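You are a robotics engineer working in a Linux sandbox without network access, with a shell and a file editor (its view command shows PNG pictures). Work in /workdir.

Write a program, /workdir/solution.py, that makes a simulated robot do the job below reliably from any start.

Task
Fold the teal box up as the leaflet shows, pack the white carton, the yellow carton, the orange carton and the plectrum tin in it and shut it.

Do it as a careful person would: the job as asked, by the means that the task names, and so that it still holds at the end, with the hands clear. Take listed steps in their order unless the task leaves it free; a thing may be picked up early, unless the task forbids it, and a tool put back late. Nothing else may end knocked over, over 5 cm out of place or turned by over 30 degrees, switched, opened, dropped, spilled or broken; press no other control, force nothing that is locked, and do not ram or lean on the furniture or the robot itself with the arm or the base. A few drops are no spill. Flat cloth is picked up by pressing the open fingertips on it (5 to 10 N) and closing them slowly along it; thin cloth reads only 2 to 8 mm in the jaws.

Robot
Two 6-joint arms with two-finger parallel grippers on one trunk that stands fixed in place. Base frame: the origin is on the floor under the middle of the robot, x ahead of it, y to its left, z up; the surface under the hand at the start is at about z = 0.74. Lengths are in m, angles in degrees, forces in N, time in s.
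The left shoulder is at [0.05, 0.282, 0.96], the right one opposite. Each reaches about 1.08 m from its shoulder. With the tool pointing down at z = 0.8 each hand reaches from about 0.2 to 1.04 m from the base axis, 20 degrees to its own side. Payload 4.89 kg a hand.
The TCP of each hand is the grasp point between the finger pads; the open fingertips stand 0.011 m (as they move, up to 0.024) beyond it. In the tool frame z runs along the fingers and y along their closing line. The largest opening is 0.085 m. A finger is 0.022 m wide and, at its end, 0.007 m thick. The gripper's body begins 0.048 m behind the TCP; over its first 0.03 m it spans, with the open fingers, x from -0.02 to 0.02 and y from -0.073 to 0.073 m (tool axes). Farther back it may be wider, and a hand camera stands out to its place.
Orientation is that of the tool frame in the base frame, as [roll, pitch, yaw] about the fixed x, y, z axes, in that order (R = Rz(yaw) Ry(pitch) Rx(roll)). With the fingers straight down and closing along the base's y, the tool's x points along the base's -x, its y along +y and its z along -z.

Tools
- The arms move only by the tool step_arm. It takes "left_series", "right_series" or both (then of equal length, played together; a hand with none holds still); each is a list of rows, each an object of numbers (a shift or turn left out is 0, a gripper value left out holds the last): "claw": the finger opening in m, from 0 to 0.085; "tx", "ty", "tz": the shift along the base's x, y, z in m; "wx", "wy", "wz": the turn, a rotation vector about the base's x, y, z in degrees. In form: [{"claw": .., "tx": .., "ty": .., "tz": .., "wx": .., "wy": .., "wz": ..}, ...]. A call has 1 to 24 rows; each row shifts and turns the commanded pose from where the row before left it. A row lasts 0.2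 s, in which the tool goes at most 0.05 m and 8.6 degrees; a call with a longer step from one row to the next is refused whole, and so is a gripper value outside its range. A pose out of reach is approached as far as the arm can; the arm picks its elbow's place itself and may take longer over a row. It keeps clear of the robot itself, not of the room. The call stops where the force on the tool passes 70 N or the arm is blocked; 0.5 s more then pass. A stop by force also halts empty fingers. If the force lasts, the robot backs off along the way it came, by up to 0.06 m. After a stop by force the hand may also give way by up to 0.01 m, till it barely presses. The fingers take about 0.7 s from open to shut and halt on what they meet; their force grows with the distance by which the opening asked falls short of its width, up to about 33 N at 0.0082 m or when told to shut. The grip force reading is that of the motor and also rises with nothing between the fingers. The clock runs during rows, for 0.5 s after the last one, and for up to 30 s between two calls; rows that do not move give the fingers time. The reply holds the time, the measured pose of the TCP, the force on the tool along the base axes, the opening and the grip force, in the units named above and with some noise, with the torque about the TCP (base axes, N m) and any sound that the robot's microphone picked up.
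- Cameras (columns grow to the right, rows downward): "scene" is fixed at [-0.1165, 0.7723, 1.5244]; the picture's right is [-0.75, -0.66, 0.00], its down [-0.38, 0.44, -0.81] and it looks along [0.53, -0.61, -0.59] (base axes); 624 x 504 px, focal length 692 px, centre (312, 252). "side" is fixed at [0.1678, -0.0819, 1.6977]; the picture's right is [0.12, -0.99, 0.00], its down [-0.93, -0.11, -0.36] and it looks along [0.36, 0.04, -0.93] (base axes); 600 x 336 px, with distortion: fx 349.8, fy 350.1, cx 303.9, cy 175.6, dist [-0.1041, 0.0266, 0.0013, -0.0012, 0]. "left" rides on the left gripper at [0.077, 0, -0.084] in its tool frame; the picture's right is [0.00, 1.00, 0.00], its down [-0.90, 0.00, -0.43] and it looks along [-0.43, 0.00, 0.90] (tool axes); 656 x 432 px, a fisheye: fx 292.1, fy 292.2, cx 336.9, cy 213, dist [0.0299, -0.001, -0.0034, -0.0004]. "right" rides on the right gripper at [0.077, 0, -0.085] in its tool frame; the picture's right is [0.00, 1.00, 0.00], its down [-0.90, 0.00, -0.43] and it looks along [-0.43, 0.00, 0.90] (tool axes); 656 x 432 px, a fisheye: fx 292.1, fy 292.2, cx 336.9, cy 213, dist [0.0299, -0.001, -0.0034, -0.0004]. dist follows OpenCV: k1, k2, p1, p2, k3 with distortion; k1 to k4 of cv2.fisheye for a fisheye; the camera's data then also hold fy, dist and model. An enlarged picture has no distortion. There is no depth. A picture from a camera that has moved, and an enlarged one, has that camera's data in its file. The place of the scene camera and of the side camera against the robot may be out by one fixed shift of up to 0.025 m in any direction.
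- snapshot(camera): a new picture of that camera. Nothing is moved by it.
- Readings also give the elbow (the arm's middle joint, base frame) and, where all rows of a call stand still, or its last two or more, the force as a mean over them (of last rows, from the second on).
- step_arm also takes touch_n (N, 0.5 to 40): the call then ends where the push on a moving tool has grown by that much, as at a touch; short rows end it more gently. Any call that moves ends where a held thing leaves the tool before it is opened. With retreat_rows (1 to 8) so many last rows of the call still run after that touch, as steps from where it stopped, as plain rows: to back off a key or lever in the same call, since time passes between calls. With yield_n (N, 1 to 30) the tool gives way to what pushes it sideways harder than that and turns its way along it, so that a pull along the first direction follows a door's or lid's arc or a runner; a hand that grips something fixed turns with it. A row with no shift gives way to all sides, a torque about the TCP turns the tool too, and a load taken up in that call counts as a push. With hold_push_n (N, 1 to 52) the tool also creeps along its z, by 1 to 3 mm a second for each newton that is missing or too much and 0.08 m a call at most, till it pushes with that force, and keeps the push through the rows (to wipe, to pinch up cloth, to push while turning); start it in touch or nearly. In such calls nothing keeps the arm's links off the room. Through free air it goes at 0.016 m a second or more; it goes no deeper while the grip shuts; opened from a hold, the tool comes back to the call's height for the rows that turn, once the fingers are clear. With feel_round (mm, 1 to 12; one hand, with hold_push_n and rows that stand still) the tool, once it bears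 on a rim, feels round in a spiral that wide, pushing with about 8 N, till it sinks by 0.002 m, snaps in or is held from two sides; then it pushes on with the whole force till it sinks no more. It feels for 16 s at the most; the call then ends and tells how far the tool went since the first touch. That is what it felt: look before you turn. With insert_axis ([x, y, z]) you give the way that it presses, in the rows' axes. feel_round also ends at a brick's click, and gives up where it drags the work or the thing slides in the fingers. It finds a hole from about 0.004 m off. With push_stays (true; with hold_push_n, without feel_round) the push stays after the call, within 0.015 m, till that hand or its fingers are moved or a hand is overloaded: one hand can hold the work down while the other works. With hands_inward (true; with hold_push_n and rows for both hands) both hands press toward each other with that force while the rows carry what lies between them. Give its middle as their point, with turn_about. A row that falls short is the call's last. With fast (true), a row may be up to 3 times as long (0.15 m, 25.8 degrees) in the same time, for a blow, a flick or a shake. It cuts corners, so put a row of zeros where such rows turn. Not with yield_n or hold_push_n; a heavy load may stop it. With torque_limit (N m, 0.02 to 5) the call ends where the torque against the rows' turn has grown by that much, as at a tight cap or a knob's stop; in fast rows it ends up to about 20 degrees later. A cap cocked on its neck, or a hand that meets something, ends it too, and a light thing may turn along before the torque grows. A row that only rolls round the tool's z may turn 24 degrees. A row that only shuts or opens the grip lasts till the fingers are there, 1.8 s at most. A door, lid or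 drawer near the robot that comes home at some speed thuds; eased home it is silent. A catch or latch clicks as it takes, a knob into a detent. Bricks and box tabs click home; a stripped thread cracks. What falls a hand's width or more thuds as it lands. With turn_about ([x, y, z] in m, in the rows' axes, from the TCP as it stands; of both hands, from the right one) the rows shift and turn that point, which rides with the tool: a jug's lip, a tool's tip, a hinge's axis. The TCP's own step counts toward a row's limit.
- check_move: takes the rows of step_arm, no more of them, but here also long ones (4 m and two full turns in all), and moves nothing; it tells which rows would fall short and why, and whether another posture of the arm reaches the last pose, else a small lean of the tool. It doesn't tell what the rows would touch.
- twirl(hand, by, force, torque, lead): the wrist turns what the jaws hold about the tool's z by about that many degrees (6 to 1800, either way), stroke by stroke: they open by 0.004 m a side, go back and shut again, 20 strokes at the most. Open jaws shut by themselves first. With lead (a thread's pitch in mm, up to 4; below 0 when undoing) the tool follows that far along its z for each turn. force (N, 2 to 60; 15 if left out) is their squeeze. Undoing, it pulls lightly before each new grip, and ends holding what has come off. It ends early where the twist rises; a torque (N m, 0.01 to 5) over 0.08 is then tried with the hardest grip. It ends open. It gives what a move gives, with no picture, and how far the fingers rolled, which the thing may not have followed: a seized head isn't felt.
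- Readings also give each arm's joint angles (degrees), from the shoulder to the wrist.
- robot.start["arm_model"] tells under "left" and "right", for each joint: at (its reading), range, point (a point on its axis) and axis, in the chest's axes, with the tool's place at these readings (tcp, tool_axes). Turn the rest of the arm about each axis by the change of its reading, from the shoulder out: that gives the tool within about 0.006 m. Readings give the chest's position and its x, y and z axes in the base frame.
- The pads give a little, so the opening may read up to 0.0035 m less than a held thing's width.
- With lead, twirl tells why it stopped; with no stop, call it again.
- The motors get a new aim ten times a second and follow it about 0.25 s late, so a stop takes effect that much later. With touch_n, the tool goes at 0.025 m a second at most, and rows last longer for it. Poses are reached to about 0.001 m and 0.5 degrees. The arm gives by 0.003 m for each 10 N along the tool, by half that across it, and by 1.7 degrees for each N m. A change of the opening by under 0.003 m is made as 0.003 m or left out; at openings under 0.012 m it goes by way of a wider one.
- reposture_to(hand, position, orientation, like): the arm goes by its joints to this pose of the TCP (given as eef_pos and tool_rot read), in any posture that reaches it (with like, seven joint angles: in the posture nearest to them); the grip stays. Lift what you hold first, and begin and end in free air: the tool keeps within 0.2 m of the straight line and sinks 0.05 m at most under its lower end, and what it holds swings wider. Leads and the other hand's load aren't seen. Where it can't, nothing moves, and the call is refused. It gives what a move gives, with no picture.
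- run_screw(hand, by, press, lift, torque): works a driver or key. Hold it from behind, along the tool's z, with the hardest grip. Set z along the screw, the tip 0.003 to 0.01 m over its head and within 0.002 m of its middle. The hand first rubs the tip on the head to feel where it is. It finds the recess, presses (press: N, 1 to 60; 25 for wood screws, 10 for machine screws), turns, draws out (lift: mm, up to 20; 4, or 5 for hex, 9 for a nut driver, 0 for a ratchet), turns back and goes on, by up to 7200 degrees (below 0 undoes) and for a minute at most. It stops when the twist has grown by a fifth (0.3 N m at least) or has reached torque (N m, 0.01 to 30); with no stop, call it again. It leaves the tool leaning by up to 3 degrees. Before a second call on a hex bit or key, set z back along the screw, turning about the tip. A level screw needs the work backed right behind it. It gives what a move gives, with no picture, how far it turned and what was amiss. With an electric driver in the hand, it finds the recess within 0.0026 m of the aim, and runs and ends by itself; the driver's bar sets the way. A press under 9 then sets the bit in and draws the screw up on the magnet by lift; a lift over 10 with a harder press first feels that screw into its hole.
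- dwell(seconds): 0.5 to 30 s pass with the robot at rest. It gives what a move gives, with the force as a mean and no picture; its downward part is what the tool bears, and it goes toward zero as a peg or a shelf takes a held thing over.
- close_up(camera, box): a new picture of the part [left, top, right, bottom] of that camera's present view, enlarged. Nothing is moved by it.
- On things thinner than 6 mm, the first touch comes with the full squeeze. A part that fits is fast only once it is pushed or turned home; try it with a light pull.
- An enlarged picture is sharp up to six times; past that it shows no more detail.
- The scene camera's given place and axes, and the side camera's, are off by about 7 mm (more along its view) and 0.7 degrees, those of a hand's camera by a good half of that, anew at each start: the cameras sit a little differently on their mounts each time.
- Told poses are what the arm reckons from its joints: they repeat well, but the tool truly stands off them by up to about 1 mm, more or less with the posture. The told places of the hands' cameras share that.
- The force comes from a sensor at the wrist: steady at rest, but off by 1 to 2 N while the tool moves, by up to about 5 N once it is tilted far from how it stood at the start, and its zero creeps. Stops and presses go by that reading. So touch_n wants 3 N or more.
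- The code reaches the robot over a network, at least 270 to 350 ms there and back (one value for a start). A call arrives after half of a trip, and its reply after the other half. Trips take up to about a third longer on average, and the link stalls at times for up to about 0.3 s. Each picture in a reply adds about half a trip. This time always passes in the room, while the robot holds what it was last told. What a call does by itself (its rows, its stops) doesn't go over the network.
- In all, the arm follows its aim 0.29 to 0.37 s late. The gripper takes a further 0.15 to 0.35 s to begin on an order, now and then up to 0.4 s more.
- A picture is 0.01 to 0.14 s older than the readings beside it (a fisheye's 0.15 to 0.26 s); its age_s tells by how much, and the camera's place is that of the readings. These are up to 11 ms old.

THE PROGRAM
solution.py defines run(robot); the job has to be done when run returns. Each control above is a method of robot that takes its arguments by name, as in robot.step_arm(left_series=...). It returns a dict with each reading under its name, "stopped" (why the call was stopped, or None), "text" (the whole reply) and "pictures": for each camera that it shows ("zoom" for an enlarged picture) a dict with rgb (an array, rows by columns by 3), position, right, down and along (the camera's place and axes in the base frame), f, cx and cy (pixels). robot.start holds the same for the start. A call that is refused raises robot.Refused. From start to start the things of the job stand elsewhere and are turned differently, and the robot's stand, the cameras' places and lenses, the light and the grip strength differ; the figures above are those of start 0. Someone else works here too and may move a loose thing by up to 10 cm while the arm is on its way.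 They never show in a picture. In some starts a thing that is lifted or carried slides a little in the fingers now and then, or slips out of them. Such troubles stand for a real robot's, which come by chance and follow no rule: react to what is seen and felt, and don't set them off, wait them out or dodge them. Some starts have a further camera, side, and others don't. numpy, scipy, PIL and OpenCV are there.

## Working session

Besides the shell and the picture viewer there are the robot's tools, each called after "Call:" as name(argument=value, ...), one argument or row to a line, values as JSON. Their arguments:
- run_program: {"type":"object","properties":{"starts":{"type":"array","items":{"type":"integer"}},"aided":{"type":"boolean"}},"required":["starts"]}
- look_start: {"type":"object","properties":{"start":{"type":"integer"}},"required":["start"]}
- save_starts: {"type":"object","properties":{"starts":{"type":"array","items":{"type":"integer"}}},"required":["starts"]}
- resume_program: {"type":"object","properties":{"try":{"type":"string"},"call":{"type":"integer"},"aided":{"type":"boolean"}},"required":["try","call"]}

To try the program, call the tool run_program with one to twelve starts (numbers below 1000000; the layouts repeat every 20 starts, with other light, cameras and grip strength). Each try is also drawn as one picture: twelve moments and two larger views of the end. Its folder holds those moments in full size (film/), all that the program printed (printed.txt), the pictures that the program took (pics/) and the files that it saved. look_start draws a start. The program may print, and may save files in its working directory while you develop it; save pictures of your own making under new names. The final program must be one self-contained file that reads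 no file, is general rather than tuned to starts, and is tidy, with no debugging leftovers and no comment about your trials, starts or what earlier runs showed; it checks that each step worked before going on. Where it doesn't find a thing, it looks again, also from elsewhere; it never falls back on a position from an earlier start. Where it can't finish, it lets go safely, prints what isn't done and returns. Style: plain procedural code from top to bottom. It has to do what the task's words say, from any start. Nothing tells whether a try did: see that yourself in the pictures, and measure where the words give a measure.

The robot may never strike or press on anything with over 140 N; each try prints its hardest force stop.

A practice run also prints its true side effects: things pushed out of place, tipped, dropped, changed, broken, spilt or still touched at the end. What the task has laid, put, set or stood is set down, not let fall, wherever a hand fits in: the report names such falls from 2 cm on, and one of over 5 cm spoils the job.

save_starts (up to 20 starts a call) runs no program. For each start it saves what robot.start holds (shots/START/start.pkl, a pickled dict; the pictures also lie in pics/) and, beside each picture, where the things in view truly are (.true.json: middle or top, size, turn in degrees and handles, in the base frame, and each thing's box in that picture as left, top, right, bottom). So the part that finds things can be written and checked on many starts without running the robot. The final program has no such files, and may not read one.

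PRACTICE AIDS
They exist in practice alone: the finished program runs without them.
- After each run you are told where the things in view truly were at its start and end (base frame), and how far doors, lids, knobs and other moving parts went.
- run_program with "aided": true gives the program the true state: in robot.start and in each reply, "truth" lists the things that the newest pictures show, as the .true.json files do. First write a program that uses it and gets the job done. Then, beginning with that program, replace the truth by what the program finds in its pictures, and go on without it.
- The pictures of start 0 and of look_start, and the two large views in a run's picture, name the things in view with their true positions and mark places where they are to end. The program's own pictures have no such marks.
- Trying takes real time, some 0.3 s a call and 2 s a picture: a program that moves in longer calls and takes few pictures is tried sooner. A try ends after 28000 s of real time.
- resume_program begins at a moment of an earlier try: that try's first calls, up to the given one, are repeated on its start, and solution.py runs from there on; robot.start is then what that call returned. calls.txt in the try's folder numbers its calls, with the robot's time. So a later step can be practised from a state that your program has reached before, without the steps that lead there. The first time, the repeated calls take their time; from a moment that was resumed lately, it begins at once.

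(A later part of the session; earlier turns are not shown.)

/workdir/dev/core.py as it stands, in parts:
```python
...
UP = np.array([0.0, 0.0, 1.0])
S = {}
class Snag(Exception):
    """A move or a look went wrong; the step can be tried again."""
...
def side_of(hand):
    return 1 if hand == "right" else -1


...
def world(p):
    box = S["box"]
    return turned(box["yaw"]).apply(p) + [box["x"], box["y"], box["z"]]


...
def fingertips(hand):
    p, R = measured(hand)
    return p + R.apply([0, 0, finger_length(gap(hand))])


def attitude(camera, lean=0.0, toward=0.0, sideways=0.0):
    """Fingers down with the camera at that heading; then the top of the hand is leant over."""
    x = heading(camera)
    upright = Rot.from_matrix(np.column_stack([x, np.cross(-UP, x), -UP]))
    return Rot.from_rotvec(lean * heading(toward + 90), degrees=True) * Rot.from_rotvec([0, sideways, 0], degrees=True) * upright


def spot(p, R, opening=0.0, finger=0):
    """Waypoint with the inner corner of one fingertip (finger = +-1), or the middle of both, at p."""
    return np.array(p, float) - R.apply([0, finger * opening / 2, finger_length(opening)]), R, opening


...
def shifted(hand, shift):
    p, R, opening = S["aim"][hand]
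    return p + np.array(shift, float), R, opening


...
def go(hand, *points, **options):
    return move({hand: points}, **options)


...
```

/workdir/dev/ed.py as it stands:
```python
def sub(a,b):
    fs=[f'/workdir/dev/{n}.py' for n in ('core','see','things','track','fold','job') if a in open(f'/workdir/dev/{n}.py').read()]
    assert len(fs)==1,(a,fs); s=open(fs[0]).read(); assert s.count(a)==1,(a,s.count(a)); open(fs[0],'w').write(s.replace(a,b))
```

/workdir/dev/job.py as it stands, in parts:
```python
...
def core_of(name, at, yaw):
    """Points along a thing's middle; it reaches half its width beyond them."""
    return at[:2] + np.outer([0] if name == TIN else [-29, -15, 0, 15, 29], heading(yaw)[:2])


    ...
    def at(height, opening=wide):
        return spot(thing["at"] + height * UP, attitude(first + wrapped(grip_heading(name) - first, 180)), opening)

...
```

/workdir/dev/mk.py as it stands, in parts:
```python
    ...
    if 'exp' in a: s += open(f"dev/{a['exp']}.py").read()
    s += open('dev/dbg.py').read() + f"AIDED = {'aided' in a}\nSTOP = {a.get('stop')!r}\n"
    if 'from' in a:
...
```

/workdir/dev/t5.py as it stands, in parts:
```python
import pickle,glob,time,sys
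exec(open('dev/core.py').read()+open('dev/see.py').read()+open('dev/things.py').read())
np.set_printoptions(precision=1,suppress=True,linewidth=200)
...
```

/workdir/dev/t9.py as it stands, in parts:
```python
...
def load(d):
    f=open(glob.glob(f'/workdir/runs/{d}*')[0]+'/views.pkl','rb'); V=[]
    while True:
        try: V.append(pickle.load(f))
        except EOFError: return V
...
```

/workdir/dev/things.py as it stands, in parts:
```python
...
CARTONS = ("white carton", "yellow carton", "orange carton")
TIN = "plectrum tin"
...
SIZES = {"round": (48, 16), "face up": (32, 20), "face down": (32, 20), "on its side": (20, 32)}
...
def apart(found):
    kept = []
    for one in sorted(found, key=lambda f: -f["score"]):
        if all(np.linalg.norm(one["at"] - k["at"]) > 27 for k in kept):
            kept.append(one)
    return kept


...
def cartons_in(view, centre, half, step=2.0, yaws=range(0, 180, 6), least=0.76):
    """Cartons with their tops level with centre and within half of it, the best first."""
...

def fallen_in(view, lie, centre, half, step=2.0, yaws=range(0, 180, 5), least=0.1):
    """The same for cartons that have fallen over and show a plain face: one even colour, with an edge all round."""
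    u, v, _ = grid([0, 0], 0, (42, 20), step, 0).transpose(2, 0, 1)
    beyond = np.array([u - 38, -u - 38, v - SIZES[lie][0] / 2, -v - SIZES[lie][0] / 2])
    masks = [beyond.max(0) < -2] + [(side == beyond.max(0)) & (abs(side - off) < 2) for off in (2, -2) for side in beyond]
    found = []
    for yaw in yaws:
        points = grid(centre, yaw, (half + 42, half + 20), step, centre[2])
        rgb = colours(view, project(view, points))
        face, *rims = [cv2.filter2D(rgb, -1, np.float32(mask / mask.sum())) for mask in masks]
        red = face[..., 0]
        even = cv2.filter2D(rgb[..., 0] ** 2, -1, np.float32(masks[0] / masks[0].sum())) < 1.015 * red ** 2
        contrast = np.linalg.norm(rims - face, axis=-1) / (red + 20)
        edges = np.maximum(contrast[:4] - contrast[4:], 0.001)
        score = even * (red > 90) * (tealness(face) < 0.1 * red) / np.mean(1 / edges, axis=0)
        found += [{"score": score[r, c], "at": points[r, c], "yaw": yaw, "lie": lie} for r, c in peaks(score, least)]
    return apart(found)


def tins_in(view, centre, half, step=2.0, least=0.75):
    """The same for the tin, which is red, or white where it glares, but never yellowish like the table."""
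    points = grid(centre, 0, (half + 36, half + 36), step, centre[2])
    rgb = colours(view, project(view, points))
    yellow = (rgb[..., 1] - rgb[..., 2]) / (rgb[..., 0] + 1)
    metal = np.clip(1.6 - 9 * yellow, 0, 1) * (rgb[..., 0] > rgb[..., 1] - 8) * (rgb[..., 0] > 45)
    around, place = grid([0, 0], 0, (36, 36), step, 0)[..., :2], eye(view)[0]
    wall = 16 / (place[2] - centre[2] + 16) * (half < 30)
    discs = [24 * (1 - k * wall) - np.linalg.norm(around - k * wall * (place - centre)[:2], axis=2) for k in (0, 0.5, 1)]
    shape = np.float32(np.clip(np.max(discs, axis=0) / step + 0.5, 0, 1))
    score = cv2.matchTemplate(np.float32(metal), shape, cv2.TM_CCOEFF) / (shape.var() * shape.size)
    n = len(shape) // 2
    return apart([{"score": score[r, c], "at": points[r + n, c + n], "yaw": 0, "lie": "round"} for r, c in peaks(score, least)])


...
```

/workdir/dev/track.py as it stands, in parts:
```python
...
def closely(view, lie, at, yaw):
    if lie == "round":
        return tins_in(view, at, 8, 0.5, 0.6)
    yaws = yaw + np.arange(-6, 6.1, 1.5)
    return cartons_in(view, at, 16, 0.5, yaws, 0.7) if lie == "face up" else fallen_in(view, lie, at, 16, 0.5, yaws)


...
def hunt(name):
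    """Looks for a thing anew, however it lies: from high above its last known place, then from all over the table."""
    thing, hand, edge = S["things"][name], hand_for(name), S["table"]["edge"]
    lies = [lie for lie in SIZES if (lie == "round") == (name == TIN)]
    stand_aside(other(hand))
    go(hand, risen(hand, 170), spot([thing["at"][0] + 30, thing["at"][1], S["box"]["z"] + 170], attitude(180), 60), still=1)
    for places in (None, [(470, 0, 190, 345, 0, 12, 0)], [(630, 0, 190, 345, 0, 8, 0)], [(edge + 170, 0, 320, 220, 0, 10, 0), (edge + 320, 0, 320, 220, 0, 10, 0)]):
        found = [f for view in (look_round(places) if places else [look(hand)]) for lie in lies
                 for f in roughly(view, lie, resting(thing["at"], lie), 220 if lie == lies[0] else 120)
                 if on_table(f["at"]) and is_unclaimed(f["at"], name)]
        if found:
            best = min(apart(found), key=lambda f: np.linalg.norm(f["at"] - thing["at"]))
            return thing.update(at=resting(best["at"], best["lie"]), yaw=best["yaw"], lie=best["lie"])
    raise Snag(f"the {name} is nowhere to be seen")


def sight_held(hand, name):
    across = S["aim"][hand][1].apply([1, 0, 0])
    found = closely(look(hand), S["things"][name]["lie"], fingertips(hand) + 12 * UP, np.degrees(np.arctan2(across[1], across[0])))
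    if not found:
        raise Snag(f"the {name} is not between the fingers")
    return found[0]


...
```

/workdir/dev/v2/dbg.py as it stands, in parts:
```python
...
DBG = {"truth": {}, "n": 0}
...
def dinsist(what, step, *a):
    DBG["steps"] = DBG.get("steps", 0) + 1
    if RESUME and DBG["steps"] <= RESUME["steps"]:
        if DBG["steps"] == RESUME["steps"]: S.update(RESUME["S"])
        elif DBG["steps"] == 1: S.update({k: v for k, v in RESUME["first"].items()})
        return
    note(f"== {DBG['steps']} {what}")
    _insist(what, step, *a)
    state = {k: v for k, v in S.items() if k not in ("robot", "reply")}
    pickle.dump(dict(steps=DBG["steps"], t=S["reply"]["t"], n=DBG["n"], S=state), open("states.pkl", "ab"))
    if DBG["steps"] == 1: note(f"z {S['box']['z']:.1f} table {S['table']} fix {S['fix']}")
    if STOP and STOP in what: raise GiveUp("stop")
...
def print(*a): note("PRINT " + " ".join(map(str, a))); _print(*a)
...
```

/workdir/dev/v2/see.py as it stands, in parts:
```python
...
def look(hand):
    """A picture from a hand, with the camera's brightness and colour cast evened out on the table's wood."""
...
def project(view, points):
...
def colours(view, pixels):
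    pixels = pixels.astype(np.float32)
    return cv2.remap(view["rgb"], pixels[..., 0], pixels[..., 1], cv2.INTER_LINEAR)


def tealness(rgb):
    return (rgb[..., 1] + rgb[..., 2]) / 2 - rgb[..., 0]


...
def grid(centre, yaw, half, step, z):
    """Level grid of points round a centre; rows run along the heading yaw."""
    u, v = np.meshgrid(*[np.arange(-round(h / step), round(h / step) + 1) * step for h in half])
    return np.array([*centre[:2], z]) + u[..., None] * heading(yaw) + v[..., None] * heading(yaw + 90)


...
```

```bash
cd /workdir && python3 - <<'E'
import sys,re; sys.path.insert(0,'/workdir/dev'); from ed import sub
s=open('dev/things.py').read(); a=s.index('def fallen_in'); b=s.index('def tins_in')
sub(s[a:b],'''def fallen_in(view, lie, centre, half):
    """The same for cartons that have fallen over and show a plain face: an evenly coloured oblong of the right size."""
    points = grid(centre, 0, (half + 45, half + 45), 1, centre[2])
    rgb = cv2.GaussianBlur(colours(view, project(view, points)), (0, 0), 0.8)
    slope, found = np.linalg.norm(np.gradient(rgb, axis=(0, 1)), axis=(0, 3)), []
    for limit in (4, 6, 9, 13, 19):
        for outline in cv2.findContours(np.uint8(slope < limit), cv2.RETR_LIST, cv2.CHAIN_APPROX_SIMPLE)[0]:
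            (column, row), sides, angle = cv2.minAreaRect(outline)
            miss = abs(max(sides) + 4 - 76) / 2 + abs(min(sides) + 4 - SIZES[lie][0])
            if miss < 6 and cv2.contourArea(outline) > 0.8 * np.prod(sides):
                colour = rgb[round(row), round(column)]
                if colour[0] > 90 and tealness(colour) < 0.1 * colour[0]:
                    found.append({"score": 0.7 - miss / 20, "at": points[0, 0] + [column, row, 0], "yaw": angle + 90 * (sides[0] < sides[1]), "lie": lie})
    return apart(found)


''')
sub('''    yaws = yaw + np.arange(-6, 6.1, 1.5)
    return cartons_in(view, at, 16, 0.5, yaws, 0.7) if lie == "face up" else fallen_in(view, lie, at, 16, 0.5, yaws)
''','''    return cartons_in(view, at, 16, 0.5, yaw + np.arange(-6, 6.1, 1.5), 0.7) if lie == "face up" else fallen_in(view, lie, at, 16)
''')
sub('220 if lie == lies[0] else 120','220')
E
sed -i 's/ e{np.linalg.norm(c\[0\]\[.at.\]\[:2\]-1000\*np.array(t\[.centre.\]\[:2\])):.1f}"/ e{np.linalg.norm(c[0]["at"][:2]-1000*np.array(t["centre"][:2])):.1f} {m.wrapped(c[0]["yaw"]-t["yaw"],180):.0f}deg"/' dev/t9.py
python3 dev/mk.py final; python3 dev/t9.py drop 064 | cut -c1-260;  python3 dev/t9.py pick_up,hunt,put_down 059_start53 059_start56 059_start54 | grep -E "side|down:" | cut -c1-260 | head
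```

```text
064 231 sight_box<d round:0.78 whi/0 e19 fine 0.76 e19.5 71deg
064 241 drop<fill on its side:0.55 whi/90 e1 fine 0.55 e0.8 0deg
064 244 sight_box<d on its side:0.55 whi/90 e1 fine 0.57 e1.1 0deg
064 258 drop<fill on its side:0.57 whi/90 e2 fine 0.53 e46.8 -4deg | on its side:0.55 yel/90 e1 fine 0.58 e46.5 4deg
064 261 sight_box<d face up:1.02 ora/0 e8 fine 1.08 e0.7 0deg
064 272 drop<fill on its side:0.52 ora/90 e1 fine 0.52 e1.4 0deg
064 275 sight_box<d on its side:0.53 ora/90 e1 fine 0.52 e1.2 0deg
064 285 drop<fill round:0.86 ple/180 e2 fine 0.79 e2.8 -75deg | on its side:0.54 yel/90 e0 fine 0.55 e45.2 4deg | on its side:0.53 ora/90 e1 fine 0.52 e1.5 -0deg
```

```bash
cd /workdir && python3 - <<'E'
import sys,re; sys.path.insert(0,'/workdir/dev'); from ed import sub
sub('''                colour = rgb[round(row), round(column)]
                if colour[0] > 90 and tealness(colour) < 0.1 * colour[0]:
                    found.append({"score": 0.7 - miss / 20, "at": points[0, 0] + [column, row, 0], "yaw": angle + 90 * (sides[0] < sides[1]), "lie": lie})
''','''                at, colour = points[0, 0] + [column, row, 0], rgb[round(row), round(column)]
                if abs(at - centre).max() < half and colour[0] > 90 and tealness(colour) < 0.1 * colour[0]:
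                    found.append({"score": 0.7 - miss / 20, "at": at, "yaw": angle + 90 * (sides[0] < sides[1]), "lie": lie})
''')
sub('''    return all(np.linalg.norm((at - thing["at"])[:2]) > 20 for n, thing in S["things"].items() if n != name)
''','''    return all(np.linalg.norm(core_of(n, t["at"], t["yaw"]) - at[:2], axis=1).min() > 20 for n, t in S["things"].items() if n != name)
''')
E
cat > dev/e5.py <<'E'


DROP = dict(zip(CARTONS + (TIN,), (100, 84, 84, 100)))
_put_down, _fill = put_down, fill
def put_down(hand, name, at, camera, route):
    if name not in DROP or S["station"]:
        return _put_down(hand, name, at, camera, route)
    x, s = DROP.pop(name), side_of(hand)
    R, opening = attitude(camera), S["aim"][hand][2]
    go(hand, *[spot(p, R, opening) for p in route[:2] + [world([x * s, 0, 65])]], step=25, still=1)
    S["load"] = None
    go(hand, S["aim"][hand][:2] + (opening + 30,), still=3)
    S["things"][name].update(at=fingertips(hand), fell=True)
    raise Snag("TEST DROP")
def fill():
    for n, t in S["things"].items(): t.setdefault("lie", "round" if n == TIN else "face up")
    _fill()
E
python3 dev/mk.py exp=e5 from=059_start57:14
```

```text
059_start57 call 228 t 571.1 ['228 571.5 s snapshot']
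```

Call:
resume_program(
  try="059_start57",
  call=228,
  aided=true,
)

```text
start 57: the program crashed; ended at 572 s after 0 calls; force stops 0; side effects: po box is still touched; picture: runs/065_start57/film.png
truly, at the start (base frame, m): teal box middle [0.613, 0.027, 0.741], turned -89.0 degrees; white carton middle [0.523, 0.243, 0.75], turned -71.0 degrees; teal box inside top [0.615, 0.027, 0.743], turned -89.0 degrees; yellow carton middle [0.631, 0.312, 0.75], turned -29.0 degrees; orange carton middle [0.619, -0.213, 0.75], turned 102.0 degrees; plectrum tin middle [0.591, -0.309, 0.748], turned 19.0 degrees; teal box left side middle [0.612, 0.141, 0.741], turned to 0.0 degrees (shut 90.0, open 0.0); teal box left back ear middle [0.693, 0.142, 0.741], turned to 0.0 degrees (shut 90.0, open 0.0); teal box left front ear middle [0.527, 0.14, 0.741], turned to -0.0 degrees (shut 90.0, open 0.0); teal box left lid wing middle [0.773, 0.132, 0.741], turned to 0.0 degrees (shut 90.0, open 0.0); teal box back wall middle [0.695, 0.028, 0.741], turned to -0.0 degrees (shut 90.0, open 0.0); teal box right side middle [0.615, -0.087, 0.741], turned to 0.0 degrees (shut 90.0, open 0.0); teal box right front ear middle [0.531, -0.088, 0.741], turned to -0.0 degrees (shut 90.0, open 0.0); teal box front wall middle [0.532, 0.026, 0.741], turned to -0.0 degrees (shut 90.0, open 0.0); teal box lid middle [0.772, 0.029, 0.741], turned to -0.0 degrees (shut 90.0, open 0.0); teal box right back ear middle [0.696, -0.086, 0.741], turned to 0.0 degrees (shut 90.0, open 0.0)
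truly, at the end (base frame, m): teal box middle [0.496, 0.014, 0.741], turned -91.0 degrees; white carton middle [0.523, 0.243, 0.75], turned -71.0 degrees; teal box inside top [0.498, 0.014, 0.743], turned -91.0 degrees; yellow carton middle [0.631, 0.312, 0.75], turned -29.0 degrees; orange carton middle [0.619, -0.213, 0.75], turned 102.0 degrees; plectrum tin middle [0.591, -0.309, 0.748], turned 19.0 degrees; teal box inner wall middle [0.444, 0.015, 0.766], turned to 98.8 degrees (shut 90.0, open 0.0); teal box left side middle [0.498, 0.105, 0.764], turned to 90.9 degrees (shut 90.0, open 0.0); teal box front wall middle [0.437, 0.015, 0.764], turned to 89.5 degrees (shut 90.0, open 0.0); teal box wall top middle [0.44, 0.015, 0.787], turned to 80.2 degrees (shut 90.0, open 0.0); teal box left back ear middle [0.555, 0.079, 0.763], turned to 87.0 degrees (shut 90.0, open 0.0); teal box back wall middle [0.573, 0.013, 0.756], turned to 40.9 degrees (shut 90.0, open 0.0); teal box right back ear middle [0.552, -0.052, 0.764], turned to 86.9 degrees (shut 90.0, open 0.0); teal box right side middle [0.495, -0.077, 0.764], turned to 90.8 degrees (shut 90.0, open 0.0); teal box right lid wing middle [0.62, -0.075, 0.821], turned to 90.2 degrees (shut 90.0, open 0.0); teal box left lid wing middle [0.623, 0.099, 0.821], turned to 91.1 degrees (shut 90.0, open 0.0)
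truly, parts that move: teal box left side turns from 90 (shut) to 0 (open) degrees: 0 at the start, 0 to 90.9 on the way, 90.9 at the end; teal box left back ear turns from 90 (shut) to 0 (open) degrees: 0 at the start, 0 to 87 on the way, 87 at the end; teal box left front ear turns from 90 (shut) to 0 (open) degrees: -0 at the start, -0 to -0 on the way, -0 at the end; teal box left lid wing turns from 90 (shut) to 0 (open) degrees: 0 at the start, 0 to 91.1 on the way, 91.1 at the end; teal box back wall turns from 90 (shut) to 0 (open) degrees: -0 at the start, -0 to 40.9 on the way, 40.9 at the end; teal box right side turns from 90 (shut) to 0 (open) degrees: 0 at the start, 0 to 90.8 on the way, 90.8 at the end; teal box right front ear turns from 90 (shut) to 0 (open) degrees: -0 at the start, -0 to -0 on the way, -0 at the end; teal box front wall turns from 90 (shut) to 0 (open) degrees: -0 at the start, -0 to 89.5 on the way, 89.5 at the end
Traceback (most recent call last):
  File "solution.py", line 1394, in run
    _run(Spy(robot))
    ~~~~^^^^^^^^^^^^
  File "solution.py", line 1271, in run
    prepare()
    ~~~~~~~^^
  File "solution.py", line 1226, in prepare
    y = min(range(-50, 51, 10), key=lambda y: (len(in_the_way(y)), abs(y)))
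  File "solution.py", line 1226, in <lambda>
    y = min(range(-50, 51, 10), key=lambda y: (len(in_the_way(y)), abs(y)))
                                                   ~~~~~~~~~~^^^
  File "solution.py", line 1096, in in_the_way
    return [name for name, thing in S["things"].items() if clearance(name, thing["at"], thing["yaw"], y) < 0]
                                                           ~~~~~~~~~^^^^^^^^^^^^^^^^^^^^^^^^^^^^^^^^^^^^
  File "solution.py", line 1092, in clearance
    return min(abs(core[:, 1] - y).min() - 174, np.linalg.norm(core[:, None] - swept, axis=2).min() - 10) - width_of(name) / 2
                                                                                                            ~~~~~~~~^^^^^^
  File "solution.py", line 989, in width_of
    return SIZES[S["things"][name]["lie"]][0]
                 ~~~~~~~~~~~~~~~~~^^^^^^^
KeyError: 'lie'
```

```bash
cd /workdir && python3 - <<'E'
s=open('dev/dbg.py').read()
a='''        elif DBG["steps"] == 1: S.update({k: v for k, v in RESUME["first"].items()})
'''
assert a in s
open('dev/dbg.py','w').write(s.replace(a,a+'''        for n, t in S["things"].items(): t.setdefault("lie", "round" if n == TIN else "face up")
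'''))
E
python3 dev/mk.py exp=e5 from=059_start57:14
```

```text
059_start57 call 228 t 571.1 ['228 571.5 s snapshot']
```

Call:
resume_program(
  try="059_start57",
  call=228,
  aided=true,
)

```text
start 57: the program ran to its end; ended at 947 s after 162 calls; force stops 0; side effects: yellow carton was let fall 5 cm into its place; picture: runs/066_start57/film.png
truly, at the start (base frame, m): teal box middle [0.613, 0.027, 0.741], turned -89.0 degrees; white carton middle [0.523, 0.243, 0.75], turned -71.0 degrees; teal box inside top [0.615, 0.027, 0.743], turned -89.0 degrees; yellow carton middle [0.631, 0.312, 0.75], turned -29.0 degrees; orange carton middle [0.619, -0.213, 0.75], turned 102.0 degrees; plectrum tin middle [0.591, -0.309, 0.748], turned 19.0 degrees; teal box left side middle [0.612, 0.141, 0.741], turned to 0.0 degrees (shut 90.0, open 0.0); teal box left back ear middle [0.693, 0.142, 0.741], turned to 0.0 degrees (shut 90.0, open 0.0); teal box left front ear middle [0.527, 0.14, 0.741], turned to -0.0 degrees (shut 90.0, open 0.0); teal box left lid wing middle [0.773, 0.132, 0.741], turned to 0.0 degrees (shut 90.0, open 0.0); teal box back wall middle [0.695, 0.028, 0.741], turned to -0.0 degrees (shut 90.0, open 0.0); teal box right side middle [0.615, -0.087, 0.741], turned to 0.0 degrees (shut 90.0, open 0.0); teal box right front ear middle [0.531, -0.088, 0.741], turned to -0.0 degrees (shut 90.0, open 0.0); teal box front wall middle [0.532, 0.026, 0.741], turned to -0.0 degrees (shut 90.0, open 0.0); teal box lid middle [0.772, 0.029, 0.741], turned to -0.0 degrees (shut 90.0, open 0.0); teal box right back ear middle [0.696, -0.086, 0.741], turned to 0.0 degrees (shut 90.0, open 0.0)
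truly, at the end (base frame, m): teal box middle [0.496, 0.014, 0.741], turned -91.0 degrees; white carton middle [0.499, 0.02, 0.759], turned 0.0 degrees; teal box inside top [0.498, 0.014, 0.743], turned -91.0 degrees; yellow carton middle [0.496, 0.091, 0.759], turned 1.0 degrees; orange carton middle [0.619, -0.213, 0.75], turned 102.0 degrees; plectrum tin middle [0.591, -0.309, 0.748], turned 19.0 degrees; teal box left side middle [0.498, 0.105, 0.764], turned to 90.8 degrees (shut 90.0, open 0.0); teal box right side middle [0.495, -0.077, 0.764], turned to 90.8 degrees (shut 90.0, open 0.0); teal box right lid wing middle [0.62, -0.075, 0.821], turned to 90.2 degrees (shut 90.0, open 0.0); teal box left lid wing middle [0.623, 0.099, 0.821], turned to 91.1 degrees (shut 90.0, open 0.0); teal box right back ear middle [0.552, -0.053, 0.764], turned to 86.9 degrees (shut 90.0, open 0.0); teal box left back ear middle [0.555, 0.079, 0.764], turned to 86.9 degrees (shut 90.0, open 0.0); teal box wall top middle [0.44, 0.015, 0.787], turned to 80.2 degrees (shut 90.0, open 0.0); teal box inner wall middle [0.444, 0.015, 0.766], turned to 98.8 degrees (shut 90.0, open 0.0); teal box front wall middle [0.437, 0.015, 0.764], turned to 89.5 degrees (shut 90.0, open 0.0); teal box lid middle [0.63, 0.012, 0.807], turned to 0.7 degrees (shut 90.0, open 0.0)
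truly, parts that move: teal box left side turns from 90 (shut) to 0 (open) degrees: 0 at the start, 0 to 91 on the way, 90.8 at the end; teal box left back ear turns from 90 (shut) to 0 (open) degrees: 0 at the start, 0 to 87.1 on the way, 86.9 at the end; teal box left front ear turns from 90 (shut) to 0 (open) degrees: -0 at the start, -0 to -0 on the way, -0 at the end; teal box left lid wing turns from 90 (shut) to 0 (open) degrees: 0 at the start, 0 to 91.1 on the way, 91.1 at the end; teal box back wall turns from 90 (shut) to 0 (open) degrees: -0 at the start, -0 to 40.9 on the way, 40.8 at the end; teal box right side turns from 90 (shut) to 0 (open) degrees: 0 at the start, 0 to 90.8 on the way, 90.8 at the end; teal box right front ear turns from 90 (shut) to 0 (open) degrees: -0 at the start, -0 to -0 on the way, -0 at the end; teal box front wall turns from 90 (shut) to 0 (open) degrees: -0 at the start, -0 to 89.5 on the way, 89.5 at the end
Trying again to pack the white carton: TEST DROP
Trying again to pack the white carton: it is not under the fingers
Trying again to pack the white carton: the white carton is not between the fingers
Trying again to pack the yellow carton: TEST DROP
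Trying again to pack the yellow carton: the yellow carton is not in sight
Trying again to pack the yellow carton: the yellow carton is not in sight
Trying again to pack the yellow carton: the yellow carton is not in sight
Trying again to pack the yellow carton: the yellow carton is not in sight
Trying again to pack the yellow carton: the yellow carton is not in sight
The job is not done: could not pack the yellow carton. That step and all after it are left.
```

```bash
cd /workdir && grep -E "make_room|THING|PRINT|STOP" runs/066_start57/log.txt | cut -c1-190 | sed -n 3,40p; python3 - <<'E'
import pickle
from PIL import Image
f=open('runs/066_start57/views.pkl','rb'); V=[]
while True:
    try: V.append(pickle.load(f))
    except EOFError: break
print([(v['n'],v['where'][:14]) for v in V if 'box' not in v['where']])
E
```

```text
#251 THING sight_thing white carton local [-113.2   -1.3   32. ] yaw 3 moved 0.3 err [0.  0.1 0.3] -0 tilt 90
#252 t=628.6 make_room<pick_up l [-115.6   -1.9   66.7] err [ 0.6 -0.6 -0.4] F [ 0.  -0.5  0. ] o 20.4 
#253 t=632.1 make_room<pick_up l [-115.8   -1.3   25.8] err [ 0.4 -0.  -0.3] F [-0.4 -0.1  0.5] o 20.4 
PRINT Trying again to pack the white carton: it is not under the fingers
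#265 THING sight_thing white carton local [-124.4   80.4   32. ] yaw 3 moved 0.7 err [-0.3 -0.8  0.3] -0 tilt 90
PRINT Trying again to pack the white carton: the white carton is not between the fingers
#272 t=678.2 stand_back<insist l [-5.8  2.3 23.1] err [0. 0. 0.] F [ 0.2 -0.3  0.2] o 20.0 g 12 STOP stopped in row 21 (left hand): the force on the tool changed by as much as was asked; the
#289 THING sight_thing yellow carton local [-299.7  131.9   20. ] yaw 152 moved 3.4 err [ 0.2 -0.3  0.3] 0 tilt 0
#291 THING sight_thing yellow carton local [-299.7  131.9   20. ] yaw 152 moved 0.0 err [ 0.2 -0.3  0.3] 0 tilt 0
PRINT Trying again to pack the yellow carton: TEST DROP
#309 THING sight_thing yellow carton local [-76.2  -1.6  35. ] yaw 2 moved 1.2 err [-0.7 -1.1  0.3] 1 tilt 90
#310 t=760.8 make_room<pick_up l [-72.9  -0.8  70.3] err [0.3 0.8 0.2] F [-0.2 -0.1  0. ] o 20.4 
#311 t=764.2 make_room<pick_up l [-72.8  -0.5  34.7] err [0. 0. 0.] F [-0.5 -0.4  1.5] o 20.4 STOP stopped in row 12 (left hand): the force on the tool changed by as much as was asked; the c
#312 t=766.6 make_room<pick_up l [-49.1  -0.3  34.6] err [-0.3 -0.1 -0.1] F [-0.7  0.4 -0.2] o 20.4 
#313 t=767.8 make_room<pick_up l [-48.9  -0.1  69.7] err [-0.1 -0.   0. ] F [-0.5 -0.6 -0.3] o 20.4 
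PRINT Trying again to pack the yellow carton: the yellow carton is not in sight
#327 THING sight_thing yellow carton local [-76.5  -1.9  35. ] yaw 1 moved 0.5 err [-0.8 -0.8  0.3] 0 tilt 90
#328 t=803.4 make_room<pick_up l [-72.9  -1.9  70.1] err [0.7 0.1 0. ] F [-0.1 -0.  -0.1] o 20.4 
#329 t=806.6 make_room<pick_up l [-72.9  -1.5  34.5] err [0. 0. 0.] F [-0.4 -0.3  0.8] o 20.4 STOP stopped in row 12 (left hand): the force on the tool changed by as much as was asked; the c
#330 t=809.0 make_room<pick_up l [-48.8  -1.7  34.3] err [ 0.1 -0.5 -0.2] F [-0.5 -0.4  0. ] o 20.4 
#331 t=810.2 make_room<pick_up l [-49.1  -1.8  69.1] err [-0.2 -0.6 -0.4] F [ 0.  -0.6 -0.3] o 20.4 
PRINT Trying again to pack the yellow carton: the yellow carton is not in sight
#345 THING sight_thing yellow carton local [-76.5  -1.6  35. ] yaw 180 moved 0.4 err [-0.8 -0.9  0.3] -1 tilt 90
#346 t=845.4 make_room<pick_up l [-74.1  -2.4  69.2] err [-0.4 -0.8 -0.9] F [-0.5 -0.6  0. ] o 20.4 
#347 t=848.5 make_room<pick_up l [-74.5  -2.5  34.6] err [0. 0. 0.] F [-0.3 -0.3  0.4] o 20.4 STOP stopped in row 11 (left hand): the force on the tool changed by as much as was asked; the c
#348 t=850.9 make_room<pick_up l [-50.   -2.1  34.9] err [0.5 0.1 0.3] F [-0.9 -0.6 -0.5] o 20.4 
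#349 t=852.0 make_room<pick_up l [-50.1  -1.9  69.6] err [ 0.4  0.3 -0. ] F [ 0.  -0.1 -0.6] o 20.4 
PRINT Trying again to pack the yellow carton: the yellow carton is not in sight
#363 THING sight_thing yellow carton local [-76.9  -1.9  35. ] yaw 180 moved 0.8 err [-0.8 -0.5  0.3] -1 tilt 90
#364 t=887.6 make_room<pick_up l [-74.   -1.5  70.7] err [-0.1  0.5  0.6] F [-0.4 -0.4 -0.2] o 20.4 
#365 t=891.0 make_room<pick_up l [-74.1  -1.5  34.7] err [0. 0. 0.] F [-0.6 -0.5  0.8] o 20.4 STOP stopped in row 12 (left hand): the force on the tool changed by as much as was asked; the c
#366 t=893.4 make_room<pick_up l [-49.9  -0.7  34.4] err [ 0.2  0.5 -0.3] F [-0.9 -0.7  0.7] o 20.4 
#367 t=894.5 make_room<pick_up l [-49.9  -1.   69.7] err [0.2 0.2 0. ] F [-0.2 -0.6 -0.1] o 20.4 
PRINT Trying again to pack the yellow carton: the yellow carton is not in sight
#381 THING sight_thing yellow carton local [-76.9  -2.   35. ] yaw 1 moved 1.3 err [-0.6 -0.7  0.3] 0 tilt 90
#382 t=930.2 make_room<pick_up l [-72.6  -2.3  70.2] err [ 1.3 -0.4  0.1] F [-0.6 -1.1  0. ] o 20.4 
#383 t=933.4 make_room<pick_up l [-73.7  -2.1  34.7] err [0. 0. 0.] F [-0.5 -0.   0.4] o 20.4 STOP stopped in row 12 (left hand): the force on the tool changed by as much as was asked; the c
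#384 t=935.9 make_room<pick_up l [-49.4  -1.4  34.9] err [0.3 0.3 0.2] F [-0.8 -0.4 -0.6] o 20.4 
[(233, 'sight_thing<g'), (246, 'hunt<pack'), (251, 'sight_thing<g'), (260, 'hunt<pack'), (265, 'sight_thing<g'), (271, 'sight_held<g'), (281, 'hunt<pack'), (289, 'sight_thing<g'), (291, 'sight_thing<g'), (304, 'hunt<pack'), (309, 'sight_thing<g'), (315, 'sight_thing<g'), (322, 'hunt<pack'), (327, 'sight_thing<g'), (333, 'sight_thing<g'), (340, 'hunt<pack'), (345, 'sight_thing<g'), (351, 'sight_thing<g'), (358, 'hunt<pack'), (363, 'sight_thing<g'), (369, 'sight_thing<g'), (376, 'hunt<pack'), (381, 'sight_thing<g'), (387, 'sight_thing<g')]
```

```bash
cd /workdir && python3 - <<'E'
import pickle
from PIL import Image
f=open('runs/066_start57/views.pkl','rb'); V={}
while True:
    try: v=pickle.load(f); V[v['n']]=v
    except EOFError: break
m=Image.new('RGB',(1200,330))
for i,n in enumerate((251,271,309)): m.paste(Image.fromarray(V[n]['view']['rgb']).crop((137,40,537,370)),(400*i,0))
m.save('/tmp/m.png')
E
grep -E "^#2(6[5-9]|7[0-3]) " runs/066_start57/log.txt | cut -c1-150
```

```text
#265 THING sight_thing white carton local [-124.4   80.4   32. ] yaw 3 moved 0.7 err [-0.3 -0.8  0.3] -0 tilt 90
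#266 t=662.1 pick_up<pack l [-124.8   80.1   67. ] err [-0.4 -0.3 -0. ] F [-0.1 -0.7  0.2] o 36.4 
#267 t=665.1 pick_up<pack l [-124.8   80.6   20.3] err [-0.4  0.2  0.3] F [-0.6 -0.5  0.3] o 36.4 
#268 t=667.4 pick_up<pack l [-124.7   80.4   20.1] err [-0.3 -0.   0. ] F [-0.6 -0.4  0. ] o 20.0 g 12 
#269 t=669.0 pick_up<pack l [-124.9   80.    50.4] err [-0.5 -0.4  0.3] F [-0.3 -0.  -1.1] o 20.0 g 11 
#270 t=672.6 put_down<put_down l [-6.2  2.3 76.7] err [-0.2 -0.7 -0.4] F [ 0.1 -0.5 -1.7] o 20.0 g 12 
#272 t=678.2 stand_back<insist l [-5.8  2.3 23.1] err [0. 0. 0.] F [ 0.2 -0.3  0.2] o 20.0 g 12 STOP stopped in row 21 (left hand): the force on the t
#273 t=680.1 let_go<stand_back l [-5.8  2.2 23.7] err [ 0.  -0.1  0. ] F [-0.  -0.2  0.3] o 28.4 
```

View /tmp/m.png

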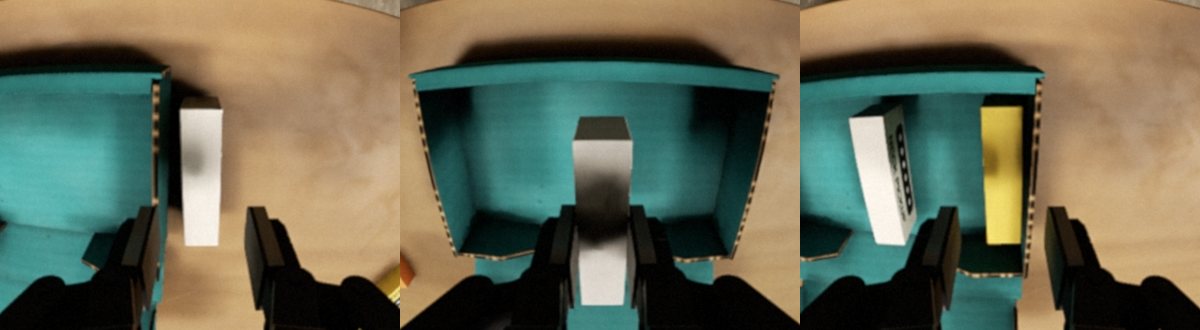

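```bash
cd /workdir && python3 - <<'E'
import sys,re; sys.path.insert(0,'/workdir/dev'); from ed import sub
sub('''        go(hand, shifted(hand, shift), step=4, still=1)
''','''        go(hand, shifted(hand, -1.5 * UP), shifted(hand, shift - 1.5 * UP), step=4, still=1)
''')
sub('''    held = {"at": fingertips(hand) + 12 * UP, "yaw": camera} if name == TIN else sight_held(hand, name)
''','''    held = sight_held(hand, name) if S["things"][name]["lie"] == "face up" else {"at": fingertips(hand) + 12 * UP, "yaw": camera}
''')
sub('''closely(look(hand), S["things"][name]["lie"], fingertips(hand)''','''closely(look(hand), "face up", fingertips(hand)''')
E
python3 dev/mk.py exp=e5 from=059_start57:14
```

```text
059_start57 call 228 t 571.1 ['228 571.5 s snapshot']
```

Call:
resume_program(
  try="059_start57",
  call=228,
  aided=true,
)

```text
start 57: the program ran to its end; ended at 1028 s after 206 calls; force stops 0; side effects: none; picture: runs/067_start57/film.png
truly, at the start (base frame, m): teal box middle [0.613, 0.027, 0.741], turned -89.0 degrees; white carton middle [0.523, 0.243, 0.75], turned -71.0 degrees; teal box inside top [0.615, 0.027, 0.743], turned -89.0 degrees; yellow carton middle [0.631, 0.312, 0.75], turned -29.0 degrees; orange carton middle [0.619, -0.213, 0.75], turned 102.0 degrees; plectrum tin middle [0.591, -0.309, 0.748], turned 19.0 degrees; teal box left side middle [0.612, 0.141, 0.741], turned to 0.0 degrees (shut 90.0, open 0.0); teal box left back ear middle [0.693, 0.142, 0.741], turned to 0.0 degrees (shut 90.0, open 0.0); teal box left front ear middle [0.527, 0.14, 0.741], turned to -0.0 degrees (shut 90.0, open 0.0); teal box left lid wing middle [0.773, 0.132, 0.741], turned to 0.0 degrees (shut 90.0, open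 0.0); teal box back wall middle [0.695, 0.028, 0.741], turned to -0.0 degrees (shut 90.0, open 0.0); teal box right side middle [0.615, -0.087, 0.741], turned to 0.0 degrees (shut 90.0, open 0.0); teal box right front ear middle [0.531, -0.088, 0.741], turned to -0.0 degrees (shut 90.0, open 0.0); teal box front wall middle [0.532, 0.026, 0.741], turned to -0.0 degrees (shut 90.0, open 0.0); teal box lid middle [0.772, 0.029, 0.741], turned to -0.0 degrees (shut 90.0, open 0.0); teal box right back ear middle [0.696, -0.086, 0.741], turned to 0.0 degrees (shut 90.0, open 0.0)
truly, at the end (base frame, m): teal box middle [0.512, -0.036, 0.741], turned -86.0 degrees; white carton middle [0.512, -0.033, 0.753], turned 4.0 degrees; teal box inside top [0.514, -0.036, 0.743], turned -86.0 degrees; yellow carton middle [0.504, 0.044, 0.759], turned 4.0 degrees; orange carton middle [0.619, -0.213, 0.75], turned 102.0 degrees; plectrum tin middle [0.591, -0.309, 0.748], turned 19.0 degrees; teal box left side middle [0.506, 0.055, 0.764], turned to 90.3 degrees (shut 90.0, open 0.0); teal box left lid wing middle [0.632, 0.058, 0.82], turned to 91.1 degrees (shut 90.0, open 0.0); teal box right side middle [0.517, -0.127, 0.764], turned to 90.8 degrees (shut 90.0, open 0.0); teal box right lid wing middle [0.643, -0.115, 0.82], turned to 90.1 degrees (shut 90.0, open 0.0); teal box left back ear middle [0.565, 0.033, 0.764], turned to 86.2 degrees (shut 90.0, open 0.0); teal box right back ear middle [0.573, -0.098, 0.764], turned to 86.9 degrees (shut 90.0, open 0.0); teal box wall top middle [0.456, -0.039, 0.787], turned to 80.2 degrees (shut 90.0, open 0.0); teal box inner wall middle [0.46, -0.039, 0.766], turned to 98.8 degrees (shut 90.0, open 0.0); teal box front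 wall middle [0.453, -0.04, 0.764], turned to 89.4 degrees (shut 90.0, open 0.0); teal box lid flap middle [0.686, -0.025, 0.859], turned to 51.6 degrees (shut 90.0, open 0.0)
truly, parts that move: teal box left side turns from 90 (shut) to 0 (open) degrees: 0 at the start, 0 to 90.9 on the way, 90.3 at the end; teal box left back ear turns from 90 (shut) to 0 (open) degrees: 0 at the start, 0 to 87 on the way, 86.2 at the end; teal box left front ear turns from 90 (shut) to 0 (open) degrees: -0 at the start, -0 to -0 on the way, -0 at the end; teal box left lid wing turns from 90 (shut) to 0 (open) degrees: 0 at the start, 0 to 91.1 on the way, 91.1 at the end; teal box back wall turns from 90 (shut) to 0 (open) degrees: -0 at the start, -0 to 40.9 on the way, 40.2 at the end; teal box right side turns from 90 (shut) to 0 (open) degrees: 0 at the start, 0 to 90.8 on the way, 90.8 at the end; teal box right front ear turns from 90 (shut) to 0 (open) degrees: -0 at the start, -0 to -0 on the way, -0 at the end; teal box front wall turns from 90 (shut) to 0 (open) degrees: -0 at the start, -0 to 89.5 on the way, 89.4 at the end
Trying again to pack the white carton: it slipped out of the fingers
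Trying again to pack the yellow carton: TEST DROP
Trying again to pack the yellow carton: it does not lie still
Trying again to pack the yellow carton: it does not lie still
Trying again to pack the yellow carton: it does not lie still
Trying again to pack the yellow carton: the yellow carton is not in sight
Trying again to pack the yellow carton: the yellow carton is not in sight
The job is not done: could not pack the yellow carton. That step and all after it are left.
```

```bash
cd /workdir; grep -E "make_room|THING|PRINT|BOX" runs/067_start57/log.txt | cut -c1-140 | sed -n 1,30p
```

```text
#231 BOX pack<insist 0.88 [495.8  13.6 -90.7] moved [ 0.  -0.7  0.7] err [-0.2 -0.4  0.3] 
#233 THING sight_thing white carton local [-228.4   24.8   20. ] yaw 110 moved 1.3 err [ 0.5 -1.4  0.3] 0 tilt 0
PRINT Trying again to pack the white carton: it slipped out of the fingers
#242 BOX insist<dinsist 0.84 [496.   13.8 -91.1] moved [ 0.2  0.2 -0.4] err [ 0.  -0.2 -0.1] 
#248 BOX pack<insist 0.88 [495.7  13.8 -90.7] moved [-0.4  0.   0.3] err [-0.3 -0.2  0.3] 
#250 THING sight_thing white carton local [-147.4   77.    20. ] yaw 146 moved 82.8 err [-0.5  0.3  0.3] 0 tilt 0
#252 THING sight_thing white carton local [-146.8   77.2   20. ] yaw 146 moved 0.7 err [-0.3 -0.4  0.3] 0 tilt 0
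#258 THING sight_held white carton local [-4.7  2.6 77. ] yaw 179 score 1.33 off [ 1.  -0.5 12. ] err [ 0.3 -0.5  0.3] 0 tilt 0
#264 THING sight_thing white carton local [-5.5  1.  23. ] yaw 0 moved 2.4 err [-0.3 -0.7  0.3] 1 tilt 0
#267 BOX pack<insist 0.91 [496.2  13.5 -90.7] moved [ 0.5 -0.3  0. ] err [ 0.2 -0.5  0.3] 
#269 THING sight_thing yellow carton local [-299.9  131.4   20. ] yaw 152 moved 3.4 err [ 0.2 -0.3  0.3] 0 tilt 0
#271 THING sight_thing yellow carton local [-299.9  131.4   20. ] yaw 152 moved 0.0 err [ 0.2 -0.3  0.3] 0 tilt 0
PRINT Trying again to pack the yellow carton: TEST DROP
#281 BOX insist<dinsist 0.86 [496.  14. -91.] moved [-0.1  0.6 -0.3] err [ 0.  0. -0.] 
#287 BOX pack<insist 0.88 [495.9  14.2 -90.6] moved [-0.1  0.1  0.4] err [-0.1  0.2  0.4] 
#289 THING sight_thing yellow carton local [-75.   -1.9  35. ] yaw 180 moved 1.5 err [-0.2 -0.8  0.3] 2 tilt 90
#290 t=704.7 make_room<pick_up l [-73.2  -2.8  70.8] err [-1.1 -0.8  0.7] F [-0.2 -0.2 -0.6] o 20.4 
#291 t=707.9 make_room<pick_up l [-73.2  -2.7  34.6] err [0. 0. 0.] F [-0.5 -0.8  1.1] o 20.4 STOP stopped in row 12 (left hand): the force 
#292 t=710.3 make_room<pick_up l [-52.4  -1.8  36.3] err [0.8 0.5 3.2] F [-1.4 -0.7  7.9] o 20.4 
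#293 t=711.5 make_room<pick_up l [-53.2  -2.2  68.8] err [-0.   0.2  0.7] F [-0.4  0.2  0.1] o 20.4 
#295 THING sight_thing yellow carton local [-71.1  -1.7  35. ] yaw 178 moved 16.8 err [-0.  -0.7  0.3] 0 tilt 90
#297 THING sight_thing yellow carton local [-70.1  -1.7  35. ] yaw 180 moved 1.8 err [-0.  -1.7  0.3] 2 tilt 90
#298 t=721.8 make_room<pick_up l [-67.7  -1.6  70.1] err [-0.5  0.1  0. ] F [-0.6 -0.2 -0.4] o 20.4 
#299 t=725.2 make_room<pick_up l [-67.6  -1.2  34.4] err [0. 0. 0.] F [-0.2 -0.4  0.8] o 20.4 STOP stopped in row 12 (left hand): the force 
#300 t=727.4 make_room<pick_up l [-52.   -0.3  37.4] err [-0.4  0.6  4.5] F [-2.4 -0.3 11.2] o 20.4 
#301 t=728.6 make_room<pick_up l [-51.6  -1.   68. ] err [-0.1 -0.   0.1] F [-0.6 -0.5 -0.5] o 20.4 
#303 THING sight_thing yellow carton local [-66.7  -1.2  35. ] yaw 0 moved 12.6 err [-0.5 -0.2  0.3] 2 tilt 90
#305 THING sight_thing yellow carton local [-66.7  -1.2  35. ] yaw 180 moved 0.0 err [-0.5 -0.2  0.3] 2 tilt 90
#306 t=738.9 make_room<pick_up l [-64.8  -0.5  69.9] err [-1.2  0.5 -0.2] F [-1.  -0.5  0. ] o 20.4 
#307 t=742.1 make_room<pick_up l [-64.4  -0.5  34.7] err [0. 0. 0.] F [-0.1 -0.   0.6] o 20.4 STOP stopped in row 12 (left hand): the force 
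```

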